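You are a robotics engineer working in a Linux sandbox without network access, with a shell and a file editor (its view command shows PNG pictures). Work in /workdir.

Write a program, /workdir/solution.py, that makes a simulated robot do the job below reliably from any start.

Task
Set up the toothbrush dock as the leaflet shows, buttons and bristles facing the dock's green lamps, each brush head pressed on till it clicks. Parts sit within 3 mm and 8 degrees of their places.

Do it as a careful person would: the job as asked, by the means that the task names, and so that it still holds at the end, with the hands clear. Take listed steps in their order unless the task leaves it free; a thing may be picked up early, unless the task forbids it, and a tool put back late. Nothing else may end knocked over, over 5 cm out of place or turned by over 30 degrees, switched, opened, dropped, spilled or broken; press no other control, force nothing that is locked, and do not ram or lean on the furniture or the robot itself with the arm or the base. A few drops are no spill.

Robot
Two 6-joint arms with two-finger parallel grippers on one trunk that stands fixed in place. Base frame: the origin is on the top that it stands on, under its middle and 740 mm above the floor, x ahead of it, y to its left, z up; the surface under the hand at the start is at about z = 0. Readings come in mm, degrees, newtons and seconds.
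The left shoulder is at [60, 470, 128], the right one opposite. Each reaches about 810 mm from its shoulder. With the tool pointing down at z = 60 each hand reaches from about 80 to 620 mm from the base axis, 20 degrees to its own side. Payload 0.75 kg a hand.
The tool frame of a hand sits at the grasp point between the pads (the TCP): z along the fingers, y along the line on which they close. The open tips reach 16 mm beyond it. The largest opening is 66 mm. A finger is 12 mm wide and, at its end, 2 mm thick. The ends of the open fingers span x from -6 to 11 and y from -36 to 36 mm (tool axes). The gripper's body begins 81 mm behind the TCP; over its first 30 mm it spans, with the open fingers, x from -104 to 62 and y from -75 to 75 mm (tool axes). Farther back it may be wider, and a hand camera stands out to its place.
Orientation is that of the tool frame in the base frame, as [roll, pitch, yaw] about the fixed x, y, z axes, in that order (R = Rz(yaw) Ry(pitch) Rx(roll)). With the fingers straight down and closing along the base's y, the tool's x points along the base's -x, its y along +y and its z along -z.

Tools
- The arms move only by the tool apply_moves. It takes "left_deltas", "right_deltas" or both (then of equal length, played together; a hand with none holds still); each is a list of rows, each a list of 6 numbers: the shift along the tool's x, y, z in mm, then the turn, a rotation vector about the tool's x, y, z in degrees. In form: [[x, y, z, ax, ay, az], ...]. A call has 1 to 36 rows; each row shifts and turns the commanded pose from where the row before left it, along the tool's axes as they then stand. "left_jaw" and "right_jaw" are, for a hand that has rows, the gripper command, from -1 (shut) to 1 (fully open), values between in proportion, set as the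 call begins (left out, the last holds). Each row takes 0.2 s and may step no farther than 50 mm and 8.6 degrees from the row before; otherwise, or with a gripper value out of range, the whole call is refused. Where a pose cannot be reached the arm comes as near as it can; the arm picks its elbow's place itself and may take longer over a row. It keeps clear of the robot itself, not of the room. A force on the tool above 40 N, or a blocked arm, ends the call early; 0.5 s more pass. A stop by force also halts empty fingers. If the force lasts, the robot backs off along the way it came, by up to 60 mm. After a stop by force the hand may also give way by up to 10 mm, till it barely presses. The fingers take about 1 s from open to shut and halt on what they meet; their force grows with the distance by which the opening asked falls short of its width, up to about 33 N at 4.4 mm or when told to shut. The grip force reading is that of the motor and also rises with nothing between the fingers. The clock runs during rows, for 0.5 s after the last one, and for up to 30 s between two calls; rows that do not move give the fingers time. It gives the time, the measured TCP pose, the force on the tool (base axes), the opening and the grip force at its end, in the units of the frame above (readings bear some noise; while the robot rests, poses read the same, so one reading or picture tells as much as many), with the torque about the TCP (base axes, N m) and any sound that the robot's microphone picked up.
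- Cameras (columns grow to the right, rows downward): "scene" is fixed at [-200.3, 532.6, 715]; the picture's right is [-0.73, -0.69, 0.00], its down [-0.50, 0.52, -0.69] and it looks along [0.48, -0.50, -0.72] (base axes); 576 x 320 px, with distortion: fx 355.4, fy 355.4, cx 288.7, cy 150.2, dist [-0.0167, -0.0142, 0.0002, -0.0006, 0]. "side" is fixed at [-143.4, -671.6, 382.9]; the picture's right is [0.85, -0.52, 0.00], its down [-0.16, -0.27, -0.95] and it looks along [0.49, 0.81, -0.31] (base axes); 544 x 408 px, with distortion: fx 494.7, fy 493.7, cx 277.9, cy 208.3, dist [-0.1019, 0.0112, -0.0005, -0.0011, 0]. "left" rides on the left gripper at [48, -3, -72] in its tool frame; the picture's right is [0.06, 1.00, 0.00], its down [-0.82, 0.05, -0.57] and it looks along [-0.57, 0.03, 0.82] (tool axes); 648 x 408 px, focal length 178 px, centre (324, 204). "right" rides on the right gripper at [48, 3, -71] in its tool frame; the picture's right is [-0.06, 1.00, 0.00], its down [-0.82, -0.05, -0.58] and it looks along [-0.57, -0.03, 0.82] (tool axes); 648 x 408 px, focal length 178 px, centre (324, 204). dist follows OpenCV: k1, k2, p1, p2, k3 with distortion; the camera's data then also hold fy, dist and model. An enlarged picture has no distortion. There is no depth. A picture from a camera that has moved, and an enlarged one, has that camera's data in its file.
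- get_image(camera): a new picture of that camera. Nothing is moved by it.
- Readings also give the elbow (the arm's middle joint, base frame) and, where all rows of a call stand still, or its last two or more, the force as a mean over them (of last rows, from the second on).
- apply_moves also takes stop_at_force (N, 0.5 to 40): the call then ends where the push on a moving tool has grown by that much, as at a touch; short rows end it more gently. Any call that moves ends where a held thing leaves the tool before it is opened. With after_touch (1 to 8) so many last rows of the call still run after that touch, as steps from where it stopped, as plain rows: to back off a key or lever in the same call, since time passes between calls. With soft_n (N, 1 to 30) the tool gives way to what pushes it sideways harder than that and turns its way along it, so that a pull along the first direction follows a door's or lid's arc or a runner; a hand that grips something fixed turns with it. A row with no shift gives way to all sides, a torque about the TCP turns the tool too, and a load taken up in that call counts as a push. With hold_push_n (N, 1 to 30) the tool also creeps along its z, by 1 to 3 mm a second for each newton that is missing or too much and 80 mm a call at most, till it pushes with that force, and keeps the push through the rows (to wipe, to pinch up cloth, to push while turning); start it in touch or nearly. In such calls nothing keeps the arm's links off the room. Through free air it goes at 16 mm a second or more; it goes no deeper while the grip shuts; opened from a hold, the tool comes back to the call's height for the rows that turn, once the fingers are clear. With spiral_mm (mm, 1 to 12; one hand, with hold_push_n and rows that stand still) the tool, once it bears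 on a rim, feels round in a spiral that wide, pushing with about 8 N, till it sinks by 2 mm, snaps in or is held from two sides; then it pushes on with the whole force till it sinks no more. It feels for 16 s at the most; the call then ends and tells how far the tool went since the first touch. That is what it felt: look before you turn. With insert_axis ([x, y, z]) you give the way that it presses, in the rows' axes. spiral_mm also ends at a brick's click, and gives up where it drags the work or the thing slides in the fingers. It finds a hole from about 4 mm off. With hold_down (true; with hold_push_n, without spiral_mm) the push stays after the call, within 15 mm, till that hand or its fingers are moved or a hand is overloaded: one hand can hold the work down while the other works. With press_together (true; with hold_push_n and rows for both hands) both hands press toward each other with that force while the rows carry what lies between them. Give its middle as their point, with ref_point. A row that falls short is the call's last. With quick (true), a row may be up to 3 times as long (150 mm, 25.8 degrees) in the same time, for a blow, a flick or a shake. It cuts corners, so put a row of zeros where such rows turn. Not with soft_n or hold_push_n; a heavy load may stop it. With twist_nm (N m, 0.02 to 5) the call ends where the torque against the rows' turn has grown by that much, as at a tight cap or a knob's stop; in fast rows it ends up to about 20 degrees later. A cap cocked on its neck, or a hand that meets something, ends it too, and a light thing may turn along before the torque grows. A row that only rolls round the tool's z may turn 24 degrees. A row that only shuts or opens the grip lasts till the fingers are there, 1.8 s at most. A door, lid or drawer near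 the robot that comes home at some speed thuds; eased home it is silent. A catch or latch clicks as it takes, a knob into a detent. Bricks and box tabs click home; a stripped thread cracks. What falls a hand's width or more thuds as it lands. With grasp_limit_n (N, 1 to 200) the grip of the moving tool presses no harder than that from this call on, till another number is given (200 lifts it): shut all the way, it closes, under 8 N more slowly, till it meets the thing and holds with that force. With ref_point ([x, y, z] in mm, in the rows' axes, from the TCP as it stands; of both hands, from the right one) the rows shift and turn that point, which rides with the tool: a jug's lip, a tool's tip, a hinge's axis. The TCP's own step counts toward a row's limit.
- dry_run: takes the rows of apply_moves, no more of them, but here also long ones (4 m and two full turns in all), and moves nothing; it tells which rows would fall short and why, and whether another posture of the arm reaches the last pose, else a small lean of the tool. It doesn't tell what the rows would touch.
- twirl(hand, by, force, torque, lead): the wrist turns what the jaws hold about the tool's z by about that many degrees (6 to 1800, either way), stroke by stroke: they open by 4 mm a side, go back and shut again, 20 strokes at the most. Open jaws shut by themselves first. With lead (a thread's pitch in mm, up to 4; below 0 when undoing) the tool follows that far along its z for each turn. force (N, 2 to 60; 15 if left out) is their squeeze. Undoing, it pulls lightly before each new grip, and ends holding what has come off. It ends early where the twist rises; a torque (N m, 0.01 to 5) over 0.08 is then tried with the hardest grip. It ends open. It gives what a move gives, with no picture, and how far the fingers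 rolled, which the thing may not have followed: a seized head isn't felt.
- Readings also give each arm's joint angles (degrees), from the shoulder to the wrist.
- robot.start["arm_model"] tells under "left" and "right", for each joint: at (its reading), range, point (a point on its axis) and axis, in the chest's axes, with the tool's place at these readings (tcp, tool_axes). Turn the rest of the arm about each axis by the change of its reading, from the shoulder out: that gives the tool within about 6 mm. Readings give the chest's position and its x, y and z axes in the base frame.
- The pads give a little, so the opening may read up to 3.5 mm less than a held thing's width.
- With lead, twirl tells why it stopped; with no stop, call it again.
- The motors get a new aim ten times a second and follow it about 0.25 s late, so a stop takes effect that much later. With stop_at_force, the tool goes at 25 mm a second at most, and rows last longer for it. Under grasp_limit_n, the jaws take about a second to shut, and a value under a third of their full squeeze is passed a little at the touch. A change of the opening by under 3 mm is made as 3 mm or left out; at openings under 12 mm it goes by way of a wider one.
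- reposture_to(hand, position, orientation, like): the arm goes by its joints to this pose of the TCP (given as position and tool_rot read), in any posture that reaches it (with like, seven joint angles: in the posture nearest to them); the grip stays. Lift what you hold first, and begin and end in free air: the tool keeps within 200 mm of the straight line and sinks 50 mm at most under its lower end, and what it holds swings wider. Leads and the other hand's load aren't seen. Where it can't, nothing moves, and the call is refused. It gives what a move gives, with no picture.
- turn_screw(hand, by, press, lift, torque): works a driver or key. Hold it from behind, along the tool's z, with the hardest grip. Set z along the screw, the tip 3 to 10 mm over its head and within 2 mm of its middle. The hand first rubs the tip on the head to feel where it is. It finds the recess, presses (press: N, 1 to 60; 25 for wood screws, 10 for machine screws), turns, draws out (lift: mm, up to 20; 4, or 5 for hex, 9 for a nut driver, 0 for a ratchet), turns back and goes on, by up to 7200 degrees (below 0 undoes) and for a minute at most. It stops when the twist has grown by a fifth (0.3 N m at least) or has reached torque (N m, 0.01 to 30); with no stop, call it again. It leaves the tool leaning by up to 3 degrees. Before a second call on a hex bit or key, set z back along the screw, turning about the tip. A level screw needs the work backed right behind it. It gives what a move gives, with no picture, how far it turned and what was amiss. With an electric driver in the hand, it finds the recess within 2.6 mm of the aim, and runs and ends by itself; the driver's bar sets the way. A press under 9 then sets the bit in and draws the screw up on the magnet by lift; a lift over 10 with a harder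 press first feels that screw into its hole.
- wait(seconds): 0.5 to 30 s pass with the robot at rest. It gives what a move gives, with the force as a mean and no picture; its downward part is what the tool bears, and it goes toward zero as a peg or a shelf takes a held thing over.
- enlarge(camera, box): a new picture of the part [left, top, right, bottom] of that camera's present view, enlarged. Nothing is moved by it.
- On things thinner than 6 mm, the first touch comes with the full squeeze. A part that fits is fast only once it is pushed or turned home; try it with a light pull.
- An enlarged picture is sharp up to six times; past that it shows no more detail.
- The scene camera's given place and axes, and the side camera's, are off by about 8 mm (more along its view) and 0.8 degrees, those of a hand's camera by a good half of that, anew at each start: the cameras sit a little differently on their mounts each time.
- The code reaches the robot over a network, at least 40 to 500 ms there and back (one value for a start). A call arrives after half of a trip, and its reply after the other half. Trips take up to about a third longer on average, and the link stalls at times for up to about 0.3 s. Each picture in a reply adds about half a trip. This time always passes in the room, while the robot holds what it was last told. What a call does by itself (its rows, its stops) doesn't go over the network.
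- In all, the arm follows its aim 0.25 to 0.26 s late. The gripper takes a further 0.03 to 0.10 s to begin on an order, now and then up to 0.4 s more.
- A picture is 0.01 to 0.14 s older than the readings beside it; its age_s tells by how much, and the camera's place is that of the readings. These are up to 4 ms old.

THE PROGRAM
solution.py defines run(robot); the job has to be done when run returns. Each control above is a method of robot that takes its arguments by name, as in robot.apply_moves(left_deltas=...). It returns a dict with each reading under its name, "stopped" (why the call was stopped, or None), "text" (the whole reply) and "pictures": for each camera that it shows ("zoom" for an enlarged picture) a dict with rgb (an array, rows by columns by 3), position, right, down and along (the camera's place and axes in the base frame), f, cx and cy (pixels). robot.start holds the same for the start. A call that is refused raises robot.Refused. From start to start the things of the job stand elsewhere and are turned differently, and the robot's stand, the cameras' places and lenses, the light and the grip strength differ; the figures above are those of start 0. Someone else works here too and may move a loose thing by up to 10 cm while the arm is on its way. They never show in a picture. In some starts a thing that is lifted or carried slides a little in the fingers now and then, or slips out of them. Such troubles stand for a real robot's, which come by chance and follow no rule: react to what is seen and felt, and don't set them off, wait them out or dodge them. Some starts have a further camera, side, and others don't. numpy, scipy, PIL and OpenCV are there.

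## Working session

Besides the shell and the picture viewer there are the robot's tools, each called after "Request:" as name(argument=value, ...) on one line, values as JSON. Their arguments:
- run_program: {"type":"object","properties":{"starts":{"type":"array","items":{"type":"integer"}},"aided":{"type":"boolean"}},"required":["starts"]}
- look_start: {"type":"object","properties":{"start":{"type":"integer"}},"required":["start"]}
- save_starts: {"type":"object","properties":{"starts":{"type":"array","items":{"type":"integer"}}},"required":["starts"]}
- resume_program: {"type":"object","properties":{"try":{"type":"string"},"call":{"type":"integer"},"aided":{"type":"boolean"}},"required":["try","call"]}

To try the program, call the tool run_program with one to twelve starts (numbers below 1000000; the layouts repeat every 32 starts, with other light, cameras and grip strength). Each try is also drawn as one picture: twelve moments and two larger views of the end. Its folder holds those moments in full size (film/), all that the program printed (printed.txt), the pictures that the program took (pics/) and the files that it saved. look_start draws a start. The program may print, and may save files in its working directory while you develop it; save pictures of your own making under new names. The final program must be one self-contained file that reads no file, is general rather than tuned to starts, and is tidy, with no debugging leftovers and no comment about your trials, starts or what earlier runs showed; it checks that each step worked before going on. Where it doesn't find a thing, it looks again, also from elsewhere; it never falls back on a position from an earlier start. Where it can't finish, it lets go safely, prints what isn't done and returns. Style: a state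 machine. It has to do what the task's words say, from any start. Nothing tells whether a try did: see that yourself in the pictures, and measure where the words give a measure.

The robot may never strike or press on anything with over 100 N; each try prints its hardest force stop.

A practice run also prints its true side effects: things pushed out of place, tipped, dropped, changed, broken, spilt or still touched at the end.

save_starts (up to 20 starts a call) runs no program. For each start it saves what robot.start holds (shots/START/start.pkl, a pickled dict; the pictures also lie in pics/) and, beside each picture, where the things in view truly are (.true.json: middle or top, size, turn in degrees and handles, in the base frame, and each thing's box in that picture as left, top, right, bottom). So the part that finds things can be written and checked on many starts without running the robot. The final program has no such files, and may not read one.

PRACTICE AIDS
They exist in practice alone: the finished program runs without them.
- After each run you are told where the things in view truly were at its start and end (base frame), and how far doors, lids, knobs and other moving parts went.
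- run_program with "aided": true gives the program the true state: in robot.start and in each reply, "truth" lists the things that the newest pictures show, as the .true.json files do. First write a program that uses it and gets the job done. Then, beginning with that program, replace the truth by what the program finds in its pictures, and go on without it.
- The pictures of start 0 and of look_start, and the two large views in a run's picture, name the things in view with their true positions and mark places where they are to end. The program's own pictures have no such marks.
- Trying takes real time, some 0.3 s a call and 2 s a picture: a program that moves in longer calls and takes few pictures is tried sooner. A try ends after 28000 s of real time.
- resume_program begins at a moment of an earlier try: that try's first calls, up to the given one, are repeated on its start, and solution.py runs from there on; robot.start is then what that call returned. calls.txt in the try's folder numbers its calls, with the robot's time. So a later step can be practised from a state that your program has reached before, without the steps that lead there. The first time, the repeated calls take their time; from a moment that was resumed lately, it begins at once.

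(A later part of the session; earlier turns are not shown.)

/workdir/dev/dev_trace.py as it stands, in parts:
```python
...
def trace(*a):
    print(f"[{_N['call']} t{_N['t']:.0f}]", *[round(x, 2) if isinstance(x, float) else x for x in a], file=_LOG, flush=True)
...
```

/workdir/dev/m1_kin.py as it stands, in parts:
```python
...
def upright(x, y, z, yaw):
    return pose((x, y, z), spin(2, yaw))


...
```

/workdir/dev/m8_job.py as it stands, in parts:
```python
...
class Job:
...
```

```bash
cd /workdir/dev; cat m6_space.py
```

```text
from m5_arm import *  # BUILD-DROP
from scipy.sparse.csgraph import dijkstra  # BUILD-TOP
# ---------------------------------------------------------------- free space and ways through it

FINGER_LEVELS = (2.0, 10.0, 20.0, 32.0, 46.0, 62.0, 80.0)   # mm from the tips
TIP_BALLS = 12
HAND_BALLS = np.array([(x, y, -97, 17) for x in (-10, 10) for y in (-59, -35, -12, 12, 35, 59)] + [(-36, y, -98, 18) for y in (-14, 14)]
                      + [(52, 0, -81, 20), (-58, 0, -108, 23), (-78, 0, -123, 29), (-45, 0, -132, 20)]
                      + [(0, 0, -135, 34), (0, 0, -172, 36), (0, 0, -205, 40)], float)
JOINT_COST = np.array([1.0, 1.0, 0.8, 0.4, 0.4, 0.3])
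FAR = 60.0


def hand_balls(opening):
    """Balls that fill the hand, in the tool's frame; those of the fingertips come first."""
    balls = []
    for up in FINGER_LEVELS:
        radius = min(0.9 + 0.175 * up, 12.5)
        for x in np.linspace(-1.4 - 0.36 * min(up, 66) + radius, 8.6 + 0.2 * min(up, 66) - radius, 3):
            balls += [(x, s * (opening / 2 + 0.1 * up + radius), 16 - up, radius) for s in (-1, 1)]
    return np.vstack([balls, HAND_BALLS])


def link_points(arm, q):
    """Shoulder, elbow and wrist."""
    return carry(arm.base, chain(arm.side, arm.bent(q))[1][..., 1:4, :])


def arm_rods(arm):
    """Rods that fill an arm: foot, turret, upper arm, forearm and hand."""
    shoulder, elbow, wrist = link_points(arm, arm.goal)
    foot, hand = shoulder * (1, 1, 0), carry(arm.tool_at(arm.goal), (0, 0, -50))
    return [(foot, foot + 45 * UP, 112), (foot, shoulder, 65), (shoulder, elbow, 55), (elbow, wrist, 50), (wrist, hand, 95)]


def wall_behind(leaflet, T):
    """A box for the wall, which may begin right behind the leaflet."""
    return pose((carry(T, leaflet.shape.corners)[:, 0].max() + 500, 0, 0)), np.array([500, 2000, 2000])


class Space:
    """The room that one arm has among the things, the wall and the other arm."""

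    def __init__(self, arm, other, placed, floor=0.0):
        self.arm, self.floor = arm, floor
        placed = [(piece, T @ offset) for thing, T in placed for piece, offset in thing.pieces]
        self.boxes = [(inv(T @ place), half) for thing, T in placed for place, half in thing.boxes]
        self.boxes += [(inv(place), half) for place, half in (wall_behind(thing, T) for thing, T in placed if thing.kind == "leaflet")]
        self.rods = [(*carry(T, [a, b]), r) for thing, T in placed for a, b, r in thing.rods]
        self.rods += [(a, b, r + 20) for a, b, r in arm_rods(other)] if other else []
        self.own_base = arm_rods(arm)[:2]

    def gaps(self, q, opening, load=np.zeros((0, 4)), tips_may_touch=False):
        """For each set of joint angles, the gap to the table and to each obstacle."""
        balls = np.vstack([hand_balls(opening), load])
        shoulder, elbow, wrist = np.moveaxis(link_points(self.arm, q), -2, 0)
        links = [elbow + k * (wrist - elbow) for k in (0, 0.2, 0.4, 0.6, 0.8)] + [shoulder + k * (elbow - shoulder) for k in (0.5, 0.75)]
        points = np.concatenate([carry(self.arm.tool_at(q), balls[:, :3]), np.stack(links, 1)], 1)
        radii = np.concatenate([balls[:, 3], (52, 45, 40, 40, 40, 45, 48)])
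        heights = (points[..., 2] - radii)[:, TIP_BALLS if tips_may_touch else 0:-2]
        gaps = [heights.min(1) - self.floor] + [self._to_rod(points[:, :-7], radii[:-7], *rod) for rod in self.own_base]
        return np.minimum(np.column_stack(gaps + self._to_obstacles(points, radii)), FAR)

    def room_for(self, points, radii):
        """The least gap between each set of balls and the obstacles."""
        return np.min(self._to_obstacles(points, radii), 0)

    def _to_obstacles(self, points, radii):
        gaps = []
        low, high = points.min((0, 1)) - FAR - 50, points.max((0, 1)) + FAR + 50
        for back, half in self.boxes:
            local = np.abs(carry(back, points)) - half
            gaps.append((np.sqrt(np.square(np.maximum(local, 0)).sum(-1)) - radii).min(1))
        for a, b, r in self.rods:
            near = (np.minimum(a, b) - r < high).all() and (np.maximum(a, b) + r > low).all()
            gaps.append(self._to_rod(points, radii, a, b, r) if near else np.full(len(points), FAR))
        return gaps

    @staticmethod
    def _to_rod(points, radii, a, b, r):
        d = points - a
        along = d @ (b - a)
        share = np.clip(along / ((b - a) @ (b - a)), 0, 1)
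        square = np.einsum("ijk,ijk->ij", d, d) - 2 * share * along + share ** 2 * ((b - a) @ (b - a))
        return (np.sqrt(np.maximum(square, 0)) - r - radii).min(1)

    def route(self, start, end, opening, load=np.zeros((0, 4))):
        """A list of joint angles that leads from start to end, as wide of everything as it can, or None."""
        nodes = np.vstack([start, end, self._by_ways(start, end)])
        room = self.gaps(nodes, opening, load)
        for margin in (30.0, 18.0, 10.0):
            keep = room.min(1) >= margin
            keep[:2] = True
            path = self._search(nodes[keep], room[:2], margin, opening, load)
            if path is not None:
                return path
        return None

    def _by_ways(self, start, end):
        shares, rises, outwards = mesh((0, 0.2, 0.5, 0.8, 1), (25, 70, 130, 200), (-130, -60, 0, 70))
        tools = self.arm.tool_at(start + shares[:, None] * (end - start))
        radial = unit((tools[:, :3, 3] - SHOULDER[self.arm.side]) * (1, 1, 0))
        regular = self.arm.joints_for(shifted(tools, rises[:, None] * UP + outwards[:, None] * radial))
        dice = np.random.default_rng(0)
        mixed = start + dice.random((90, 6)) * (end - start) + dice.normal(size=(90, 6)) * (10, 14, 18, 6, 12, 20) - (0, 12, 8, 0, 0, 0)
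        nodes = np.vstack([regular, mixed])
        nodes = nodes[joint_room(nodes) > 0.5]
        leans = self.arm.tool_at(np.vstack([start, end, nodes]))[:, 2, 2]
        return nodes[leans[2:] < max(leans[0], leans[1], -0.85) + 0.05]

    def _search(self, nodes, end_room, margin, opening, load):
        cost = np.linalg.norm((nodes[:, None] - nodes[None]) * JOINT_COST, axis=2) + 6.0
        checked = set()
        for _ in range(70):
            total, before = dijkstra(cost, indices=0, return_predecessors=True)
            if not np.isfinite(total[1]):
                return None
            order = [1]
            while order[0] != 0:
                order.insert(0, before[order[0]])
            for a, b in zip(order, order[1:]):
                if (a, b) not in checked:
                    sweep = np.abs(nodes[b] - nodes[a]) @ (8, 8, 7, 4, 5, 2)
                    shares = np.linspace(0, 1, 3 + int(sweep / 22))
                    needed = margin
                    for node, gone in ((a, shares), (b, 1 - shares)):
                        if node < 2:
                            needed = np.minimum(needed, end_room[node] - 2.5 + 0.06 * sweep * gone[:, None])
                    if (self.gaps(nodes[a] + shares[:, None] * (nodes[b] - nodes[a]), opening, load) < needed).any():
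                        cost[a, b] = cost[b, a] = 0
                        break
                    checked.add((a, b))
            else:
                return list(nodes[order[1:]])
        return None


def posture_cost(q):
    """Dislike of joint limits and of a stretched arm; infinite out of reach."""
    room = joint_room(q)
    cost = 3 * ramp(room, 7, 0) ** 2 + 3 * ramp(q[..., 2], 45, 14) ** 2
    return np.where(room > 0.6, cost, np.inf)


# ---------------------------------------------------------------- grasps

PAD = np.array([3.6, 0.0, 12.0])   # middle of the pads' ends, in the tool's frame
LENS = np.array([48.0, 0.0, -72.0])
TILTS = (0, -10, 10, -20, 20, -28, 28, -35, 35, -41, 41, -47, 47, -52)


class Grasps:
    """Ways to hold a thing: tool poses in its frame, the widths held, the openings to come with, and their drawbacks."""

    def __init__(self, R, points, width, opening, cost):
        self.tools = pose(points - R @ PAD, R)
        self.width, self.opening, self.cost = (np.broadcast_to(v, len(R)).astype(float) for v in (width, opening, cost))

    def __add__(self, other):
        for name in ("tools", "width", "opening", "cost"):
            setattr(self, name, np.concatenate([getattr(self, name), getattr(other, name)]))
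        return self


def pads_above(clear, tilt):
    """Height of the pads when the lowest corner of the fingertips is just clear of a level."""
    return clear + (16 - PAD[2]) * np.cos(np.radians(tilt)) + 5 * np.abs(np.sin(np.radians(tilt)))


def grasps_of(thing, T):
    """All grasps worth trying on a thing that lies or stands like this."""
    if thing.kind == "tray":
        return tray_grasps()
    if lies(T):
        return lying_grasps(thing, T)
    heading, tilt = mesh(np.arange(-180, 180, 10), TILTS)
    R, off_front = tool_down(heading, tilt), np.abs(wrap(heading + 90))
    if thing.kind == "ring":
        pads = np.outer(pads_above(1.8, tilt), UP)
        return Grasps(R, pads, 23.0, 40.0, 0.0) + Grasps(R, pads, 23.0, 28.0, 12.0)
    if thing.kind == "head":
        pads = np.outer(pads_above(14.0, tilt), UP)
        along_bristles = np.abs(unit(pads + R @ (LENS - PAD) - CUP_MIDDLE)[:, 1])   # seen that way, the head doesn't show its turn
        return Grasps(R, pads, 15.0, 36.0, 0.6 * along_bristles + 14 * ramp(along_bristles, 0.55, 0.9))
    over_button = np.abs(off_front - 90) < 49   # there the fingers have to stay above the panel
    cost = 40.0 * over_button + 3.0 * (off_front > 90) + np.abs(np.sin(np.radians(off_front)))
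    return Grasps(R, np.outer(pads_above(106.0 + 9 * over_button, tilt), UP), 26.5 - 0.7 * over_button, 44.0, cost)


def lying_grasps(thing, T):
    """Grasps from above on a round part that has fallen over: slanting ones to stand it up, steep ones to move it."""
    turn, tilt, roll = mesh((0, 180), (37, 42, 47, 52, 60, 70, 80, 90, 100, 115, 130), (0, -11, 11, -22, 22))
    height, width = {"handle": (np.where(tilt < 65, 120.0, 75.0), 26.5), "head": (0 * tilt + 20.0, 14.5), "ring": (pads_above(1.8, tilt), 23.0)}[thing.kind]
    R = tool_down(np.degrees(np.arctan2(-T[2, 1], -T[2, 0])) + turn + roll, np.where(turn == 0, tilt, -tilt))
    opening = width + np.where(roll == 0, 18.0, 10.0)
    depth = np.minimum(0.06 * width, width / 2 - 4.5 - opening / 2 * np.abs(np.sin(np.radians(roll))))   # of the pads, past the axis
    return Grasps(R, np.outer(height, UP) + depth[:, None] * R[:, :, 2] * (1, 1, 0), width, opening, (roll / 7) ** 2)


def laid_flat(thing, down):
    """The pose in which a round thing lies on the table, its middle over the origin, on the side that a direction in its frame points to."""
    R = spin(0, -90.0) @ spin(2, np.degrees(np.arctan2(down[0], down[1])))
    return pose(thing.size[0] / 2 * UP - R @ thing.middle, R)


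def tray_grasps():
    x, heading, tilt = mesh((0, -20, 20, -45, 45, -70, 70), (0, 180), TILTS)
    grasps = Grasps(tool_down(heading, tilt), np.column_stack([x, 0 * x, pads_above(3.5, tilt)]), 56.0, FULL_OPENING, (x / 22) ** 2)
    x, y, heading, skew, tilt = mesh((0, -30, 30, -52, 52, -70, 70), (-26.8, 26.8), (0, 180), (0, -18, 18), TILTS)
    grasps += Grasps(tool_down(heading + skew, tilt), np.column_stack([x, y, pads_above(6.0, tilt)]), 2.5, 22.0, 25 + (x / 22) ** 2 + 3 * np.abs(skew))
    x, heading, tilt = mesh((-84.8, 84.8), (-90, 90), TILTS)
    return grasps + Grasps(tool_down(heading, tilt), np.column_stack([x, 0 * x, pads_above(4.5, tilt)]), 2.5, 20.0, 45.0)


# ---------------------------------------------------------------- choosing arm, grasp and, where needed, a place to put a part down on the way

RISE_OVER = {"tray": 60.0, "handle": 88.0, "ring": 60.0, "head": 88.0}   # lift that clears a part, or takes it clear of its seat
RELAY_COST = 9.0


def likenesses_of(thing):
    """The turns about its axis that leave a thing as it was."""
    return pose(R=spin(2, np.arange(0.0, 360.0, {"ring": 10, "tray": 180}.get(thing.kind, 360))))


def lean_cost(tools):
    return (np.degrees(np.arccos(np.clip(-tools[..., 2, 2], -1, 1))) / 15) ** 2


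def reach_cost(arm, tools, rise):
    return posture_cost(arm.joints_for(tools)) + 0.3 * posture_cost(arm.joints_for(shifted(tools, rise * UP))) + lean_cost(tools)


def hand_cost(space, tools, openings, rise):
    """Cost of having the open hand at each of these poses; infinite where it doesn't fit or reach."""
    cost = reach_cost(space.arm, tools, rise)
    for opening in np.unique(openings):
        rows = np.flatnonzero((openings == opening) & np.isfinite(cost))
        if len(rows):
            gaps = space.gaps(space.arm.joints_for(tools[rows]), opening, tips_may_touch=True)
            cost[rows] += np.where(gaps.min(1) < 1.5, np.inf, (6 * ramp(gaps, 18, 0) ** 3).sum(1))
    return cost


class Plan:
    """One move of a part by one arm: to its seat, or else to a spot on the table."""

    def __init__(self, cost, arm, grasps, k, spot=None):
        self.cost, self.arm, self.spot = cost, arm, spot
        self.tool, self.width, self.opening = grasps.tools[k], grasps.width[k], grasps.opening[k]


class Planner:
    def __init__(self, arms, others, part, seat):
        self.arms, self.others, self.part, self.seat = arms, others, part, seat
        self.rise = RISE_OVER[part.kind]

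    def space(self, arm, T):
        return Space(arm, None, self.others + [(self.part, T)])

    def costs_at(self, arm, T, grasps, rows=slice(None)):
        return hand_cost(self.space(arm, T), T @ grasps.tools[rows], grasps.opening[rows], self.rise)

    def seat_costs(self, arm, grasps):
        """For each grasp, the cost at the seat, with the part turned in the best of the ways that look alike."""
        if self.seat is None:
            return grasps.cost
        cost = self.costs_at(arm, self.seat, grasps) + grasps.cost
        keys = [list(zip(map(np.ndarray.tobytes, (turn @ grasps.tools).round(3) + 0.0), grasps.opening)) for turn in likenesses_of(self.part)]
        known = dict(zip(keys[0], cost))
        return np.min([[known.get(key, np.inf) for key in twins] for twins in keys], 0)

    def best(self, barred=(), aside=False):
        """The cheapest plan, or None, to the seat or else just aside; barred lists (arm, tool pose in the part's frame) that did not work."""
        grasps, picks, plans = grasps_of(self.part, self.part.T), {}, []
        for arm in self.arms:
            picks[arm] = self.costs_at(arm, self.part.T, grasps) + 0.3 * grasps.cost
            for tool in [tool for who, tool in barred if who is arm]:
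                picks[arm] += 20.0 * (np.abs(grasps.tools - tool)[:, :3, :3].max((1, 2)) < 0.3)
            if np.isfinite(picks[arm]).any():
                total = picks[arm] + (np.inf if aside else self.seat_costs(arm, grasps))
                plans.append(Plan(total.min(), arm, grasps, total.argmin()))
        least = min(cost.min() for cost in picks.values())
        if plans and min(plan.cost for plan in plans) > least + RELAY_COST:
            standing = grasps_of(self.part, EYE)
            seats = {arm: self.seat_costs(arm, standing) + 0.3 * standing.cost for arm in self.arms}
            plans += self.relays(grasps, picks, EYE, standing, seats)
            if lies(self.part.T) and self.part.kind != "ring":
                then = min(cost.min() for cost in seats.values()) + RELAY_COST + lean_cost(grasps.tools)
                plans += self.relays(grasps, picks, laid_flat(self.part, -self.part.T[2, :3]), grasps, dict.fromkeys(self.arms, then))
        return min((plan for plan in plans if np.isfinite(plan.cost)), key=lambda plan: plan.cost, default=None)

    def free_spots(self, rest):
        """Poses on the table where the part, in this way of resting, is clear of everything, and how crowded they are."""
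        x, y, yaw = mesh(np.arange(100, 470, 35), np.arange(-385, 390, 35), np.arange(0, 360, 360 if self.part.kind == "ring" else 30))
        spots = pose(np.column_stack([x, y, 0 * x]), spin(2, yaw)) @ rest
        room = Space(self.arms[0], None, self.others).room_for(carry(spots, self.part.balls[:, :3]), self.part.balls[:, 3])
        return spots[room > 18], 3 * ramp(room[room > 18], FAR, 18) ** 2

    def spot_for(self, arm, opening):
        """The best spot for the part as the arm now holds it, upright if that can be done, or None."""
        spot = self._spot_for(arm, opening, EYE)
        if spot is None and self.part.kind != "tray":
            spot = self._spot_for(arm, opening, laid_flat(self.part, arm.in_hand[2, :3]))
        return spot

    def _spot_for(self, arm, opening, rest):
        spots, crowding = self.free_spots(rest)
        tools = spots @ inv(arm.in_hand)
        hope = reach_cost(arm, tools, self.rise) + crowding + np.linalg.norm(spots[:, :3, 3] - self.part.T[:3, 3], axis=1) / 100
        rows = np.argsort(hope)[:25]
        cost = [hope[k] + hand_cost(self.space(arm, spots[k]), tools[k, None], np.array([opening]), self.rise)[0] for k in rows]
        return spots[rows[np.argmin(cost)]] if np.isfinite(cost).any() else None

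    def relays(self, grasps, picks, rest, later, later_costs):
        """Plans that put the part down on the way, given each arm's costs of taking it now and of going on with the later grasps."""
        spots, crowding = self.free_spots(rest)
        legs = [[self._leg(arm, held, costs[arm], spots) for arm in self.arms] for held, costs in ((grasps, picks), (later, later_costs))]
        hope = crowding + sum(np.min([leg[-1] for leg in pair], 0) for pair in legs)
        plans, tried = [], []
        for s in np.argsort(hope):
            if not np.isfinite(hope[s]) or len(tried) > 40 or any(plan.cost < hope[s] + RELAY_COST + 1.5 for plan in plans):
                break
            if sum(np.array_equal(spots[s, :3, 3], place) for place in tried) >= 3:
                continue
            tried.append(spots[s, :3, 3])
            first, second = ([(cost + self.costs_at(arm, spots[s], held, rows), arm, rows) for arm, held, rows, cost, _ in pair if len(rows)] for pair in legs)
            total, arm, rows = min(first, key=lambda leg: leg[0].min())
            plans.append(Plan(total.min() + min(leg[0].min() for leg in second) + crowding[s] + RELAY_COST, arm, grasps, rows[total.argmin()], spots[s]))
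        return plans

    def _leg(self, arm, grasps, cost, spots):
        """The most promising grasps for one leg of a relay, and the least that the leg may cost at each spot."""
        rows = np.argsort(cost)[:min(48, np.isfinite(cost).sum())]
        rows = rows[::1 + len(rows) // 25]
        hope = (reach_cost(arm, spots[:, None] @ grasps.tools[rows], self.rise) + cost[rows]).min(1) if len(rows) else np.full(len(spots), np.inf)
        return arm, grasps, rows, cost[rows], hope
```

```bash
cd /workdir/dev; cat > x11.py <<'EOF'
_TW = {"black handle": 12.0, "teal handle": -9.0, "brush head 2": 8.0}
_carry1 = Job.carry
def _twist_carry(self):
    state = _carry1(self)
    name = self.step.part.name
    if name in _TW and self.plan.spot is None:
        self.goal_turn = self.goal_turn @ upright(0, 0, 0, _TW.pop(name))
        trace('FORCED TWIST', name)
    return state
Job.carry = _twist_carry
EOF
python3 build.py x11.py
```

```text
2614 lines
```

Request:
run_program(starts=[218,219,220], aided=true)

```text
start 218: the program ran to its end; ended at 941 s after 560 calls; force stops 0; side effects: none; picture: runs/057_start218/film.png
truly, at the start (base frame, mm): toothbrush dock middle [344.0, 154.0, 21.0], turned 138.0 degrees; drip tray middle [241.0, 369.0, 8.0], turned 120.0 degrees; pink toothbrush handle middle [454.0, 354.0, 93.0], turned -75.0 degrees; yellow name ring middle [136.0, -57.0, 5.0], turned -154.0 degrees; black toothbrush handle middle [451.0, 484.0, 93.0], turned -111.0 degrees; green name ring middle [197.0, -13.0, 5.0], turned -162.0 degrees; teal toothbrush handle middle [452.0, 419.0, 93.0], turned -81.0 degrees; orange name ring middle [170.0, 147.0, 5.0], turned -146.0 degrees; brush head middle [358.0, -77.0, 50.0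], turned -128.0 degrees; brush head middle [325.0, -121.0, 50.0], turned -128.0 degrees; brush head middle [291.0, -164.0, 50.0], turned -128.0 degrees; peg board middle [326.0, -122.0, 14.0], turned -128.0 degrees; handle block middle [452.0, 419.0, 12.0], turned -89.0 degrees; leaflet middle [584.0, 62.0, 133.0], turned -92.0 degrees
truly, at the end (base frame, mm): toothbrush dock middle [344.0, 154.0, 21.0], turned 138.0 degrees; drip tray middle [341.0, 150.0, 32.0], turned 138.0 degrees; pink toothbrush handle middle [385.0, 111.0, 116.0], turned 137.0 degrees; yellow name ring middle [384.0, 111.0, 173.0], turned -126.0 degrees; black toothbrush handle middle [340.0, 151.0, 116.0], turned 138.0 degrees; green name ring middle [340.0, 151.0, 173.0], turned 167.0 degrees; teal toothbrush handle middle [296.0, 191.0, 116.0], turned 137.0 degrees; orange name ring middle [297.0, 191.0, 173.0], turned -119.0 degrees; brush head middle [297.0, 192.0, 215.0], turned 137.0 degrees; brush head middle [386.0, 112.0, 215.0], turned 137.0 degrees; brush head middle [342.0, 153.0, 215.0], turned 140.0 degrees; handle block middle [451.0, 419.0, 12.0], turned -89.0 degrees
The dock is set up.

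start 219: the program ran to its end; ended at 852 s after 576 calls; force stops 0; side effects: none; picture: runs/057_start219/film.png
truly, at the start (base frame, mm): toothbrush dock middle [237.0, 59.0, 21.0], turned -173.0 degrees; drip tray middle [154.0, 220.0, 8.0], turned -155.0 degrees; pink toothbrush handle middle [363.0, 348.0, 93.0], turned -79.0 degrees; yellow name ring middle [-28.0, -248.0, 5.0], turned 176.0 degrees; black toothbrush handle middle [371.0, 478.0, 93.0], turned -115.0 degrees; green name ring middle [217.0, -250.0, 5.0], turned 50.0 degrees; teal toothbrush handle middle [367.0, 413.0, 93.0], turned -85.0 degrees; orange name ring middle [263.0, -273.0, 5.0], turned 102.0 degrees; brush head middle [315.0, -76.0, 50.0], turned -96.0 degrees; brush head middle [309.0, -130.0, 50.0], turned -96.0 degrees; brush head middle [303.0, -185.0, 50.0], turned -96.0 degrees; handle block middle [367.0, 413.0, 12.0], turned -93.0 degrees; peg board middle [311.0, -130.0, 14.0], turned -96.0 degrees; leaflet middle [498.0, 39.0, 133.0], turned -82.0 degrees
truly, at the end (base frame, mm): toothbrush dock middle [237.0, 59.0, 21.0], turned -173.0 degrees; drip tray middle [239.0, 53.0, 32.0], turned -173.0 degrees; pink toothbrush handle middle [297.0, 61.0, 116.0], turned -179.0 degrees; yellow name ring middle [297.0, 62.0, 173.0], turned 97.0 degrees; black toothbrush handle middle [237.0, 54.0, 116.0], turned -173.0 degrees; green name ring middle [237.0, 54.0, 173.0], turned 105.0 degrees; teal toothbrush handle middle [178.0, 46.0, 116.0], turned -173.0 degrees; orange name ring middle [178.0, 46.0, 173.0], turned 169.0 degrees; brush head middle [296.0, 63.0, 215.0], turned -168.0 degrees; brush head middle [237.0, 56.0, 215.0],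 turned -174.0 degrees; brush head middle [178.0, 48.0, 215.0], turned -173.0 degrees; handle block middle [365.0, 413.0, 12.0], turned -93.0 degrees; peg board middle [311.0, -132.0, 14.0], turned -97.0 degrees
The dock is set up.

start 220: the program ran to its end; ended at 801 s after 515 calls; force stops 0; side effects: none; picture: runs/057_start220/film.png
truly, at the start (base frame, mm): toothbrush dock middle [272.0, 106.0, 21.0], turned 67.0 degrees; drip tray middle [296.0, 397.0, 8.0], turned 47.0 degrees; pink toothbrush handle middle [491.0, 178.0, 93.0], turned -66.0 degrees; yellow name ring middle [486.0, -82.0, 5.0], turned -111.0 degrees; black toothbrush handle middle [470.0, 306.0, 93.0], turned -102.0 degrees; green name ring middle [433.0, 109.0, 5.0], turned 173.0 degrees; teal toothbrush handle middle [481.0, 242.0, 93.0], turned -72.0 degrees; orange name ring middle [103.0, -61.0, 5.0], turned 123.0 degrees; brush head middle [298.0, -106.0, 50.0], turned -77.0 degrees; brush head middle [310.0, -160.0, 50.0], turned -77.0 degrees; brush head middle [323.0, -213.0, 50.0], turned -77.0 degrees; peg board middle [312.0, -159.0, 14.0], turned -77.0 degrees; handle block middle [481.0, 242.0, 12.0], turned -80.0 degrees; leaflet middle [660.0, 38.0, 133.0], turned -87.0 degrees
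truly, at the end (base frame, mm): toothbrush dock middle [272.0, 106.0, 21.0], turned 67.0 degrees; drip tray middle [267.0, 109.0, 32.0], turned 67.0 degrees; pink toothbrush handle middle [243.0, 53.0, 116.0], turned 63.0 degrees; yellow name ring middle [244.0, 53.0, 173.0], turned -98.0 degrees; black toothbrush handle middle [267.0, 108.0, 116.0], turned 67.0 degrees; green name ring middle [267.0, 108.0, 173.0], turned 160.0 degrees; teal toothbrush handle middle [291.0, 163.0, 116.0], turned 67.0 degrees; orange name ring middle [291.0, 163.0, 173.0], turned 0.0 degrees; brush head middle [245.0, 52.0, 215.0], turned 70.0 degrees; brush head middle [293.0, 162.0, 215.0], turned 68.0 degrees; brush head middle [269.0, 107.0, 215.0], turned 67.0 degrees; peg board middle [311.0, -162.0, 14.0], turned -77.0 degrees; handle block middle [481.0, 242.0, 12.0], turned -80.0 degrees
The dock is set up.
```

```bash
cd /workdir/dev; python3 build.py final; python3 /tmp/unused.py; grep -n "trace\|DEV\|open(" ../solution.py; awk 'length>160' ../solution.py | wc -l; cp ../solution.py final_v3.py; sed -n 1,40p ../solution.py
```

```text
2500 lines
['__add__']
[]
0
"""Sets up the toothbrush dock: drip tray, handles, name rings, brush heads."""
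from contextlib import suppress
from enum import Enum
from itertools import permutations
import cv2
import numpy as np
from scipy.ndimage import gaussian_filter1d
from scipy.sparse.csgraph import dijkstra
from scipy.spatial import ConvexHull
from scipy.spatial.transform import Rotation

# ---------------------------------------------------------------- poses

EYE = np.eye(4)
UP = np.array([0.0, 0.0, 1.0])


def unit(v):
    v = np.asarray(v, float)
    return v / np.maximum(np.linalg.norm(v, axis=-1, keepdims=True), 1e-12)


def wrap(angle):
    return (angle + 180.0) % 360.0 - 180.0


def ramp(x, lo, hi):
    return np.clip((x - lo) / (hi - lo), 0, 1)


def rot(vec):
    """Rotation matrix of a rotation vector in degrees."""
    return cv2.Rodrigues(np.radians(np.asarray(vec, float)))[0]


def spin(axis, angle):
    """Rotation matrices about the x, y or z axis (0, 1, 2) for any array of angles in degrees."""
    angle = np.radians(angle)
    i, j = (axis + 1) % 3, (axis + 2) % 3
    R = np.zeros(np.shape(angle) + (3, 3))
```

Request:
run_program(starts=[1032,1033,1034,1035,1036,1037,1038,1039,1040,1041,1042,1043])

```text
start 1032: the program ran to its end; ended at 790 s after 527 calls; force stops 0; side effects: none; picture: runs/058_start1032/film.png
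truly, at the start (base frame, mm): toothbrush dock middle [234.0, 188.0, 21.0], turned -154.0 degrees; drip tray middle [198.0, 412.0, 8.0], turned 75.0 degrees; pink toothbrush handle middle [356.0, 360.0, 93.0], turned -85.0 degrees; yellow name ring middle [417.0, -68.0, 5.0], turned 10.0 degrees; black toothbrush handle middle [376.0, 488.0, 93.0], turned -121.0 degrees; green name ring middle [154.0, -14.0, 5.0], turned -56.0 degrees; teal toothbrush handle middle [366.0, 424.0, 93.0], turned -91.0 degrees; orange name ring middle [363.0, 58.0, 5.0], turned 23.0 degrees; brush head middle [296.0, -119.0, 50.0], turned -82.0 degrees; brush head middle [304.0, -174.0, 50.0], turned -82.0 degrees; brush head middle [312.0, -228.0, 50.0], turned -82.0 degrees; handle block middle [366.0, 424.0, 12.0], turned -99.0 degrees; peg board middle [306.0, -173.0, 14.0], turned -82.0 degrees
truly, at the end (base frame, mm): toothbrush dock middle [234.0, 188.0, 21.0], turned -154.0 degrees; drip tray middle [237.0, 183.0, 32.0], turned 26.0 degrees; pink toothbrush handle middle [291.0, 209.0, 116.0], turned -154.0 degrees; yellow name ring middle [291.0, 210.0, 173.0], turned -147.0 degrees; black toothbrush handle middle [237.0, 184.0, 116.0], turned -153.0 degrees; green name ring middle [237.0, 183.0, 173.0], turned -80.0 degrees; teal toothbrush handle middle [182.0, 158.0, 116.0], turned -155.0 degrees; orange name ring middle [182.0, 158.0, 173.0], turned 19.0 degrees; brush head middle [181.0, 159.0, 215.0], turned -153.0 degrees; brush head middle [290.0, 211.0, 215.0], turned -154.0 degrees; brush head middle [236.0, 185.0, 215.0], turned -154.0 degrees; handle block middle [364.0, 424.0, 12.0], turned -99.0 degrees; peg board middle [302.0, -176.0, 14.0], turned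 -82.0 degrees
The dock is set up.

start 1033: the program ran to its end; ended at 1112 s after 565 calls; force stops 0; side effects: none; picture: runs/058_start1033/film.png
truly, at the start (base frame, mm): toothbrush dock middle [280.0, 88.0, 21.0], turned -163.0 degrees; drip tray middle [191.0, 251.0, 8.0], turned -20.0 degrees; pink toothbrush handle middle [192.0, 402.0, 93.0], turned -107.0 degrees; yellow name ring middle [389.0, -245.0, 5.0], turned -45.0 degrees; black toothbrush handle middle [259.0, 514.0, 93.0], turned -143.0 degrees; green name ring middle [234.0, -224.0, 5.0], turned 119.0 degrees; teal toothbrush handle middle [226.0, 457.0, 93.0], turned -112.0 degrees; orange name ring middle [449.0, 29.0, 5.0], turned -147.0 degrees; brush head middle [401.0, -55.0, 50.0], turned -93.0 degrees; brush head middle [398.0, -110.0, 50.0], turned -93.0 degrees; brush head middle [395.0, -165.0, 50.0], turned -93.0 degrees; handle block middle [225.0, 458.0, 12.0], turned -121.0 degrees; leaflet middle [599.0, 264.0, 133.0], turned -93.0 degrees; peg board middle [400.0, -110.0, 14.0], turned -93.0 degrees
truly, at the end (base frame, mm): toothbrush dock middle [280.0, 88.0, 21.0], turned -163.0 degrees; drip tray middle [282.0, 82.0, 32.0], turned 17.0 degrees; pink toothbrush handle middle [339.0, 100.0, 116.0], turned -167.0 degrees; yellow name ring middle [338.0, 99.0, 173.0], turned -1.0 degrees; black toothbrush handle middle [281.0, 83.0, 116.0], turned -159.0 degrees; green name ring middle [281.0, 82.0, 173.0], turned -155.0 degrees; teal toothbrush handle middle [223.0, 66.0, 116.0], turned -163.0 degrees; orange name ring middle [223.0, 65.0, 173.0], turned 101.0 degrees; brush head middle [223.0, 68.0, 215.0], turned -162.0 degrees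; brush head middle [338.0, 102.0, 215.0], turned -166.0 degrees; brush head middle [280.0, 85.0, 215.0], turned -163.0 degrees; handle block middle [223.0, 458.0, 12.0], turned -121.0 degrees
The dock is set up.

start 1034: the program ran to its end; ended at 830 s after 573 calls; force stops 0; side effects: none; picture: runs/058_start1034/film.png
truly, at the start (base frame, mm): toothbrush dock middle [127.0, -212.0, 21.0], turned -83.0 degrees; drip tray middle [358.0, 85.0, 8.0], turned -121.0 degrees; pink toothbrush handle middle [411.0, 252.0, 93.0], turned -88.0 degrees; yellow name ring middle [217.0, -175.0, 5.0], turned -28.0 degrees; black toothbrush handle middle [439.0, 379.0, 93.0], turned -124.0 degrees; green name ring middle [216.0, -244.0, 5.0], turned -14.0 degrees; teal toothbrush handle middle [425.0, 316.0, 93.0], turned -94.0 degrees; orange name ring middle [296.0, -163.0, 5.0], turned 91.0 degrees; brush head middle [386.0, -69.0, 50.0], turned -87.0 degrees; brush head middle [389.0, -124.0, 50.0], turned -87.0 degrees; brush head middle [391.0, -179.0, 50.0], turned -87.0 degrees; handle block middle [425.0, 316.0, 12.0], turned -102.0 degrees; peg board middle [391.0, -123.0, 14.0], turned -87.0 degrees; leaflet middle [593.0, -34.0, 133.0], turned -93.0 degrees
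truly, at the end (base frame, mm): toothbrush dock middle [127.0, -212.0, 21.0], turned -83.0 degrees; drip tray middle [133.0, -210.0, 32.0], turned -83.0 degrees; pink toothbrush handle middle [124.0, -152.0, 116.0], turned -84.0 degrees; yellow name ring middle [124.0, -152.0, 173.0], turned -2.0 degrees; black toothbrush handle middle [132.0, -211.0, 116.0], turned -84.0 degrees; green name ring middle [132.0, -212.0, 173.0], turned 13.0 degrees; teal toothbrush handle middle [140.0, -271.0, 116.0], turned -83.0 degrees; orange name ring middle [139.0, -271.0, 173.0], turned 115.0 degrees; brush head middle [138.0, -271.0, 215.0], turned -84.0 degrees; brush head middle [122.0, -152.0, 215.0], turned -83.0 degrees; brush head middle [130.0, -212.0, 215.0], turned -82.0 degrees; handle block middle [424.0, 316.0, 12.0], turned -102.0 degrees
The dock is set up.

start 1035: the program ran to its end; ended at 925 s after 524 calls; force stops 0; side effects: none; picture: runs/058_start1035/film.png
truly, at the start (base frame, mm): toothbrush dock middle [354.0, 120.0, 21.0], turned 102.0 degrees; drip tray middle [226.0, 398.0, 8.0], turned -158.0 degrees; pink toothbrush handle middle [421.0, 346.0, 93.0], turned -91.0 degrees; yellow name ring middle [242.0, 46.0, 5.0], turned -36.0 degrees; black toothbrush handle middle [453.0, 472.0, 93.0], turned -127.0 degrees; green name ring middle [407.0, -262.0, 5.0], turned -85.0 degrees; teal toothbrush handle middle [437.0, 409.0, 93.0], turned -97.0 degrees; orange name ring middle [230.0, -96.0, 5.0], turned 0.0 degrees; brush head middle [373.0, -51.0, 50.0], turned -107.0 degrees; brush head middle [356.0, -104.0, 50.0], turned -107.0 degrees; brush head middle [340.0, -156.0, 50.0], turned -107.0 degrees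; handle block middle [437.0, 409.0, 12.0], turned -105.0 degrees; peg board middle [358.0, -104.0, 14.0], turned -107.0 degrees
truly, at the end (base frame, mm): toothbrush dock middle [354.0, 120.0, 21.0], turned 102.0 degrees; drip tray middle [349.0, 118.0, 32.0], turned -78.0 degrees; pink toothbrush handle middle [361.0, 61.0, 116.0], turned 102.0 degrees; yellow name ring middle [361.0, 61.0, 173.0], turned -153.0 degrees; black toothbrush handle middle [349.0, 119.0, 116.0], turned 103.0 degrees; green name ring middle [349.0, 120.0, 173.0], turned -80.0 degrees; teal toothbrush handle middle [337.0, 178.0, 116.0], turned 102.0 degrees; orange name ring middle [337.0, 178.0, 173.0], turned -89.0 degrees; brush head middle [339.0, 178.0, 215.0], turned 102.0 degrees; brush head middle [363.0, 61.0, 215.0], turned 102.0 degrees; brush head middle [351.0, 120.0, 215.0], turned 103.0 degrees; handle block middle [434.0, 410.0, 12.0], turned -104.0 degrees
The dock is set up.

start 1036: the program ran to its end; ended at 818 s after 543 calls; force stops 0; side effects: none; picture: runs/058_start1036/film.png
truly, at the start (base frame, mm): toothbrush dock middle [139.0, -116.0, 21.0], turned -95.0 degrees; drip tray middle [74.0, 175.0, 8.0], turned 169.0 degrees; pink toothbrush handle middle [375.0, 89.0, 93.0], turned -68.0 degrees; yellow name ring middle [412.0, -16.0, 5.0], turned -175.0 degrees; black toothbrush handle middle [357.0, 218.0, 93.0], turned -104.0 degrees; green name ring middle [279.0, 89.0, 5.0], turned 65.0 degrees; teal toothbrush handle middle [366.0, 153.0, 93.0], turned -74.0 degrees; orange name ring middle [136.0, -275.0, 5.0], turned -174.0 degrees; brush head middle [242.0, -109.0, 50.0], turned -95.0 degrees; brush head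 middle [237.0, -164.0, 50.0], turned -95.0 degrees; brush head middle [231.0, -218.0, 50.0], turned -95.0 degrees; handle block middle [366.0, 153.0, 12.0], turned -82.0 degrees; leaflet middle [547.0, 44.0, 133.0], turned -91.0 degrees; peg board middle [239.0, -164.0, 14.0], turned -95.0 degrees
truly, at the end (base frame, mm): toothbrush dock middle [139.0, -116.0, 21.0], turned -95.0 degrees; drip tray middle [144.0, -115.0, 32.0], turned -95.0 degrees; pink toothbrush handle middle [149.0, -56.0, 116.0], turned -93.0 degrees; yellow name ring middle [149.0, -56.0, 173.0], turned 1.0 degrees; black toothbrush handle middle [144.0, -116.0, 116.0], turned -94.0 degrees; green name ring middle [144.0, -116.0, 173.0], turned 151.0 degrees; teal toothbrush handle middle [139.0, -176.0, 116.0], turned -95.0 degrees; orange name ring middle [139.0, -176.0, 173.0], turned -171.0 degrees; brush head middle [147.0, -56.0, 215.0], turned -94.0 degrees; brush head middle [137.0, -176.0, 215.0], turned -95.0 degrees; brush head middle [142.0, -116.0, 215.0], turned -94.0 degrees; peg board middle [237.0, -165.0, 14.0], turned -96.0 degrees; handle block middle [365.0, 154.0, 12.0], turned -82.0 degrees
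The dock is set up.

start 1037: the program ran to its end; ended at 734 s after 514 calls; force stops 0; side effects: none; picture: runs/058_start1037/film.png
truly, at the start (base frame, mm): toothbrush dock middle [226.0, -66.0, 21.0], turned -53.0 degrees; drip tray middle [352.0, 526.0, 8.0], turned -15.0 degrees; pink toothbrush handle middle [473.0, 199.0, 93.0], turned -51.0 degrees; yellow name ring middle [575.0, -236.0, 5.0], turned 92.0 degrees; black toothbrush handle middle [417.0, 317.0, 93.0], turned -87.0 degrees; green name ring middle [422.0, 122.0, 5.0], turned -45.0 degrees; teal toothbrush handle middle [445.0, 258.0, 93.0], turned -57.0 degrees; orange name ring middle [409.0, -87.0, 5.0], turned 67.0 degrees; brush head middle [504.0, -43.0, 50.0], turned -90.0 degrees; brush head middle [504.0, -98.0, 50.0], turned -90.0 degrees; brush head middle [504.0, -153.0, 50.0], turned -90.0 degrees; handle block middle [445.0, 258.0, 12.0], turned -65.0 degrees; peg board middle [506.0, -98.0, 14.0], turned -90.0 degrees; leaflet middle [662.0, 67.0, 133.0], turned -89.0 degrees
truly, at the end (base frame, mm): toothbrush dock middle [226.0, -66.0, 21.0], turned -53.0 degrees; drip tray middle [231.0, -62.0, 32.0], turned 127.0 degrees; pink toothbrush handle middle [194.0, -16.0, 116.0], turned -51.0 degrees; yellow name ring middle [194.0, -16.0, 173.0], turned 151.0 degrees; black toothbrush handle middle [230.0, -64.0, 116.0], turned -54.0 degrees; green name ring middle [230.0, -64.0, 173.0], turned -119.0 degrees; teal toothbrush handle middle [266.0, -111.0, 116.0], turned -52.0 degrees; orange name ring middle [266.0, -111.0, 173.0], turned 84.0 degrees; brush head middle [265.0, -113.0, 215.0], turned -51.0 degrees; brush head middle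 [193.0, -17.0, 215.0], turned -51.0 degrees; brush head middle [228.0, -65.0, 215.0], turned -53.0 degrees; handle block middle [445.0, 258.0, 12.0], turned -65.0 degrees
The dock is set up.

start 1038: the program ran to its end; ended at 771 s after 461 calls; force stops 0; side effects: none; picture: runs/058_start1038/film.png
truly, at the start (base frame, mm): toothbrush dock middle [173.0, 139.0, 21.0], turned 128.0 degrees; drip tray middle [226.0, 358.0, 8.0], turned -68.0 degrees; pink toothbrush handle middle [360.0, 291.0, 93.0], turned -100.0 degrees; yellow name ring middle [414.0, 125.0, 5.0], turned 113.0 degrees; black toothbrush handle middle [412.0, 409.0, 93.0], turned -136.0 degrees; green name ring middle [365.0, 50.0, 5.0], turned -96.0 degrees; teal toothbrush handle middle [386.0, 350.0, 93.0], turned -106.0 degrees; orange name ring middle [360.0, 2.0, 5.0], turned -59.0 degrees; brush head middle [249.0, -94.0, 50.0], turned -86.0 degrees; brush head middle [253.0, -149.0, 50.0], turned -86.0 degrees; brush head middle [257.0, -204.0, 50.0], turned -86.0 degrees; peg board middle [255.0, -149.0, 14.0], turned -86.0 degrees; handle block middle [386.0, 350.0, 12.0], turned -114.0 degrees; leaflet middle [590.0, 138.0, 133.0], turned -85.0 degrees
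truly, at the end (base frame, mm): toothbrush dock middle [173.0, 139.0, 21.0], turned 128.0 degrees; drip tray middle [170.0, 135.0, 32.0], turned 128.0 degrees; pink toothbrush handle middle [206.0, 88.0, 116.0], turned 128.0 degrees; yellow name ring middle [206.0, 88.0, 173.0], turned 99.0 degrees; black toothbrush handle middle [169.0, 135.0, 116.0], turned 128.0 degrees; green name ring middle [169.0, 136.0, 173.0], turned -39.0 degrees; teal toothbrush handle middle [132.0, 183.0, 116.0], turned 127.0 degrees; orange name ring middle [132.0, 183.0, 173.0], turned 150.0 degrees; brush head middle [208.0, 90.0, 215.0], turned 128.0 degrees; brush head middle [133.0, 184.0, 215.0], turned 128.0 degrees; brush head middle [171.0, 137.0, 215.0], turned 128.0 degrees; handle block middle [383.0, 351.0, 12.0], turned -114.0 degrees; peg board middle [256.0, -155.0, 14.0], turned -86.0 degrees
The dock is set up.

start 1039: the program ran to its end; ended at 978 s after 537 calls; force stops 0; side effects: none; picture: runs/058_start1039/film.png
truly, at the start (base frame, mm): toothbrush dock middle [186.0, 90.0, 21.0], turned 13.0 degrees; drip tray middle [396.0, 287.0, 8.0], turned 82.0 degrees; pink toothbrush handle middle [486.0, 104.0, 93.0], turned -86.0 degrees; yellow name ring middle [181.0, -218.0, 5.0], turned -108.0 degrees; black toothbrush handle middle [508.0, 232.0, 93.0], turned -122.0 degrees; green name ring middle [403.0, -230.0, 5.0], turned 81.0 degrees; teal toothbrush handle middle [497.0, 168.0, 93.0], turned -92.0 degrees; orange name ring middle [425.0, -6.0, 5.0], turned -107.0 degrees; brush head middle [287.0, -119.0, 50.0], turned -83.0 degrees; brush head middle [294.0, -174.0, 50.0], turned -83.0 degrees; brush head middle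 [302.0, -228.0, 50.0], turned -83.0 degrees; peg board middle [296.0, -173.0, 14.0], turned -83.0 degrees; handle block middle [497.0, 168.0, 12.0], turned -100.0 degrees; leaflet middle [672.0, -70.0, 133.0], turned -88.0 degrees
truly, at the end (base frame, mm): toothbrush dock middle [186.0, 90.0, 21.0], turned 13.0 degrees; drip tray middle [186.0, 94.0, 32.0], turned 13.0 degrees; pink toothbrush handle middle [127.0, 82.0, 116.0], turned 13.0 degrees; yellow name ring middle [127.0, 82.0, 173.0], turned -82.0 degrees; black toothbrush handle middle [185.0, 95.0, 116.0], turned 14.0 degrees; green name ring middle [185.0, 94.0, 173.0], turned -4.0 degrees; teal toothbrush handle middle [244.0, 109.0, 116.0], turned 14.0 degrees; orange name ring middle [243.0, 110.0, 173.0], turned -93.0 degrees; brush head middle [127.0, 80.0, 215.0], turned 16.0 degrees; brush head middle [244.0, 107.0, 215.0], turned 13.0 degrees; brush head middle [186.0, 93.0, 215.0], turned 15.0 degrees; peg board middle [296.0, -180.0, 14.0], turned -82.0 degrees
The dock is set up.

start 1040: the program ran to its end; ended at 1801 s after 955 calls; force stops 0; side effects: none; picture: runs/058_start1040/film.png
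truly, at the start (base frame, mm): toothbrush dock middle [505.0, 56.0, 21.0], turned 90.0 degrees; drip tray middle [190.0, -148.0, 8.0], turned -19.0 degrees; pink toothbrush handle middle [329.0, 103.0, 93.0], turned -104.0 degrees; yellow name ring middle [304.0, -311.0, 5.0], turned 120.0 degrees; black toothbrush handle middle [391.0, 218.0, 93.0], turned -140.0 degrees; green name ring middle [337.0, -51.0, 5.0], turned 133.0 degrees; teal toothbrush handle middle [360.0, 160.0, 93.0], turned -110.0 degrees; orange name ring middle [206.0, -405.0, 5.0], turned 128.0 degrees; brush head middle [480.0, -181.0, 50.0], turned -70.0 degrees; brush head middle [499.0, -233.0, 50.0], turned -70.0 degrees; brush head middle [517.0, -285.0, 50.0], turned -70.0 degrees; handle block middle [360.0, 160.0, 12.0], turned -118.0 degrees; peg board middle [501.0, -232.0, 14.0], turned -70.0 degrees; leaflet middle [671.0, -139.0, 133.0], turned -91.0 degrees
truly, at the end (base frame, mm): toothbrush dock middle [505.0, 56.0, 21.0], turned 90.0 degrees; drip tray middle [499.0, 57.0, 32.0], turned -89.0 degrees; pink toothbrush handle middle [500.0, -4.0, 116.0], turned 90.0 degrees; yellow name ring middle [500.0, -4.0, 173.0], turned -11.0 degrees; black toothbrush handle middle [500.0, 56.0, 116.0], turned 88.0 degrees; green name ring middle [500.0, 56.0, 173.0], turned -152.0 degrees; teal toothbrush handle middle [499.0, 116.0, 116.0], turned 91.0 degrees; orange name ring middle [499.0, 117.0, 173.0], turned 144.0 degrees; brush head middle [502.0, 56.0, 215.0], turned 90.0 degrees; brush head middle [502.0, -4.0, 215.0], turned 90.0 degrees; brush head middle [501.0, 116.0, 215.0], turned 90.0 degrees; handle block middle [358.0, 162.0, 12.0], turned -118.0 degrees
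The dock is set up.

start 1041: the program ran to its end; ended at 1193 s after 699 calls; force stops 0; side effects: none; picture: runs/058_start1041/film.png
truly, at the start (base frame, mm): toothbrush dock middle [110.0, 126.0, 21.0], turned -178.0 degrees; drip tray middle [-102.0, 254.0, 8.0], turned -151.0 degrees; pink toothbrush handle middle [299.0, 283.0, 93.0], turned -41.0 degrees; yellow name ring middle [-37.0, -207.0, 5.0], turned -47.0 degrees; black toothbrush handle middle [225.0, 390.0, 93.0], turned -77.0 degrees; green name ring middle [69.0, -271.0, 5.0], turned -16.0 degrees; teal toothbrush handle middle [262.0, 337.0, 93.0], turned -47.0 degrees; orange name ring middle [185.0, -43.0, 5.0], turned -167.0 degrees; brush head middle [255.0, -134.0, 50.0], turned -97.0 degrees; brush head middle [249.0, -188.0, 50.0], turned -97.0 degrees; brush head middle [242.0, -243.0, 50.0], turned -97.0 degrees; handle block middle [262.0, 337.0, 12.0], turned -55.0 degrees; peg board middle [250.0, -188.0, 14.0], turned -97.0 degrees; leaflet middle [472.0, 92.0, 133.0], turned -91.0 degrees
truly, at the end (base frame, mm): toothbrush dock middle [110.0, 125.0, 21.0], turned -178.0 degrees; drip tray middle [109.0, 120.0, 32.0], turned -178.0 degrees; pink toothbrush handle middle [170.0, 123.0, 116.0], turned -179.0 degrees; yellow name ring middle [170.0, 123.0, 173.0], turned -75.0 degrees; black toothbrush handle middle [110.0, 120.0, 116.0], turned -178.0 degrees; green name ring middle [110.0, 120.0, 173.0], turned -116.0 degrees; teal toothbrush handle middle [49.0, 119.0, 116.0], turned -176.0 degrees; orange name ring middle [49.0, 118.0, 173.0], turned -166.0 degrees; brush head middle [170.0, 124.0, 215.0], turned -179.0 degrees; brush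 head middle [110.0, 122.0, 215.0], turned -180.0 degrees; brush head middle [49.0, 121.0, 215.0], turned -179.0 degrees; handle block middle [261.0, 337.0, 12.0], turned -55.0 degrees; peg board middle [250.0, -191.0, 14.0], turned -97.0 degrees
The dock is set up.

start 1042: the program ran to its end; ended at 837 s after 469 calls; force stops 0; side effects: none; picture: runs/058_start1042/film.png
truly, at the start (base frame, mm): toothbrush dock middle [222.0, 119.0, 21.0], turned -89.0 degrees; drip tray middle [15.0, 205.0, 8.0], turned -32.0 degrees; pink toothbrush handle middle [367.0, 209.0, 93.0], turned -70.0 degrees; yellow name ring middle [60.0, -53.0, 5.0], turned 87.0 degrees; black toothbrush handle middle [353.0, 339.0, 93.0], turned -106.0 degrees; green name ring middle [275.0, -120.0, 5.0], turned 55.0 degrees; teal toothbrush handle middle [360.0, 274.0, 93.0], turned -76.0 degrees; orange name ring middle [341.0, 102.0, 5.0], turned 132.0 degrees; brush head middle [171.0, -134.0, 50.0], turned -82.0 degrees; brush head middle [178.0, -188.0, 50.0], turned -82.0 degrees; brush head middle [186.0, -243.0, 50.0], turned -82.0 degrees; leaflet middle [537.0, 17.0, 133.0], turned -91.0 degrees; handle block middle [360.0, 274.0, 12.0], turned -84.0 degrees; peg board middle [180.0, -188.0, 14.0], turned -82.0 degrees
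truly, at the end (base frame, mm): toothbrush dock middle [222.0, 119.0, 21.0], turned -89.0 degrees; drip tray middle [228.0, 119.0, 32.0], turned 91.0 degrees; pink toothbrush handle middle [226.0, 180.0, 116.0], turned -89.0 degrees; yellow name ring middle [226.0, 180.0, 173.0], turned 7.0 degrees; black toothbrush handle middle [228.0, 120.0, 116.0], turned -88.0 degrees; green name ring middle [228.0, 120.0, 173.0], turned 177.0 degrees; teal toothbrush handle middle [228.0, 59.0, 116.0], turned -89.0 degrees; orange name ring middle [229.0, 60.0, 173.0], turned 122.0 degrees; brush head middle [227.0, 59.0, 215.0], turned -89.0 degrees; brush head middle [224.0, 180.0, 215.0], turned -90.0 degrees; brush head middle [226.0, 120.0, 215.0], turned -90.0 degrees; handle block middle [358.0, 275.0, 12.0], turned -84.0 degrees; peg board middle [178.0, -194.0, 14.0], turned -82.0 degrees
The dock is set up.

start 1043: the program ran to its end; ended at 816 s after 459 calls; force stops 0; side effects: none; picture: runs/058_start1043/film.png
truly, at the start (base frame, mm): toothbrush dock middle [227.0, 47.0, 21.0], turned 29.0 degrees; drip tray middle [200.0, 257.0, 8.0], turned 102.0 degrees; pink toothbrush handle middle [464.0, 85.0, 93.0], turned -76.0 degrees; yellow name ring middle [453.0, -149.0, 5.0], turned 100.0 degrees; black toothbrush handle middle [464.0, 215.0, 93.0], turned -112.0 degrees; green name ring middle [299.0, -277.0, 5.0], turned -163.0 degrees; teal toothbrush handle middle [464.0, 150.0, 93.0], turned -82.0 degrees; orange name ring middle [413.0, 6.0, 5.0], turned -112.0 degrees; brush head middle [509.0, -215.0, 50.0], turned -96.0 degrees; brush head middle [503.0, -269.0, 50.0], turned -96.0 degrees; brush head middle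 [497.0, -324.0, 50.0], turned -96.0 degrees; peg board middle [505.0, -270.0, 14.0], turned -96.0 degrees; handle block middle [464.0, 150.0, 12.0], turned -90.0 degrees; leaflet middle [676.0, -20.0, 133.0], turned -89.0 degrees
truly, at the end (base frame, mm): toothbrush dock middle [227.0, 47.0, 21.0], turned 29.0 degrees; drip tray middle [225.0, 51.0, 32.0], turned 29.0 degrees; pink toothbrush handle middle [173.0, 22.0, 116.0], turned 30.0 degrees; yellow name ring middle [173.0, 22.0, 173.0], turned -179.0 degrees; black toothbrush handle middle [225.0, 51.0, 116.0], turned 30.0 degrees; green name ring middle [224.0, 51.0, 173.0], turned -154.0 degrees; teal toothbrush handle middle [277.0, 81.0, 116.0], turned 29.0 degrees; orange name ring middle [277.0, 81.0, 173.0], turned -137.0 degrees; brush head middle [278.0, 79.0, 215.0], turned 29.0 degrees; brush head middle [174.0, 20.0, 215.0], turned 30.0 degrees; brush head middle [226.0, 49.0, 215.0], turned 29.0 degrees; peg board middle [502.0, -273.0, 14.0], turned -97.0 degrees
The dock is set up.
```

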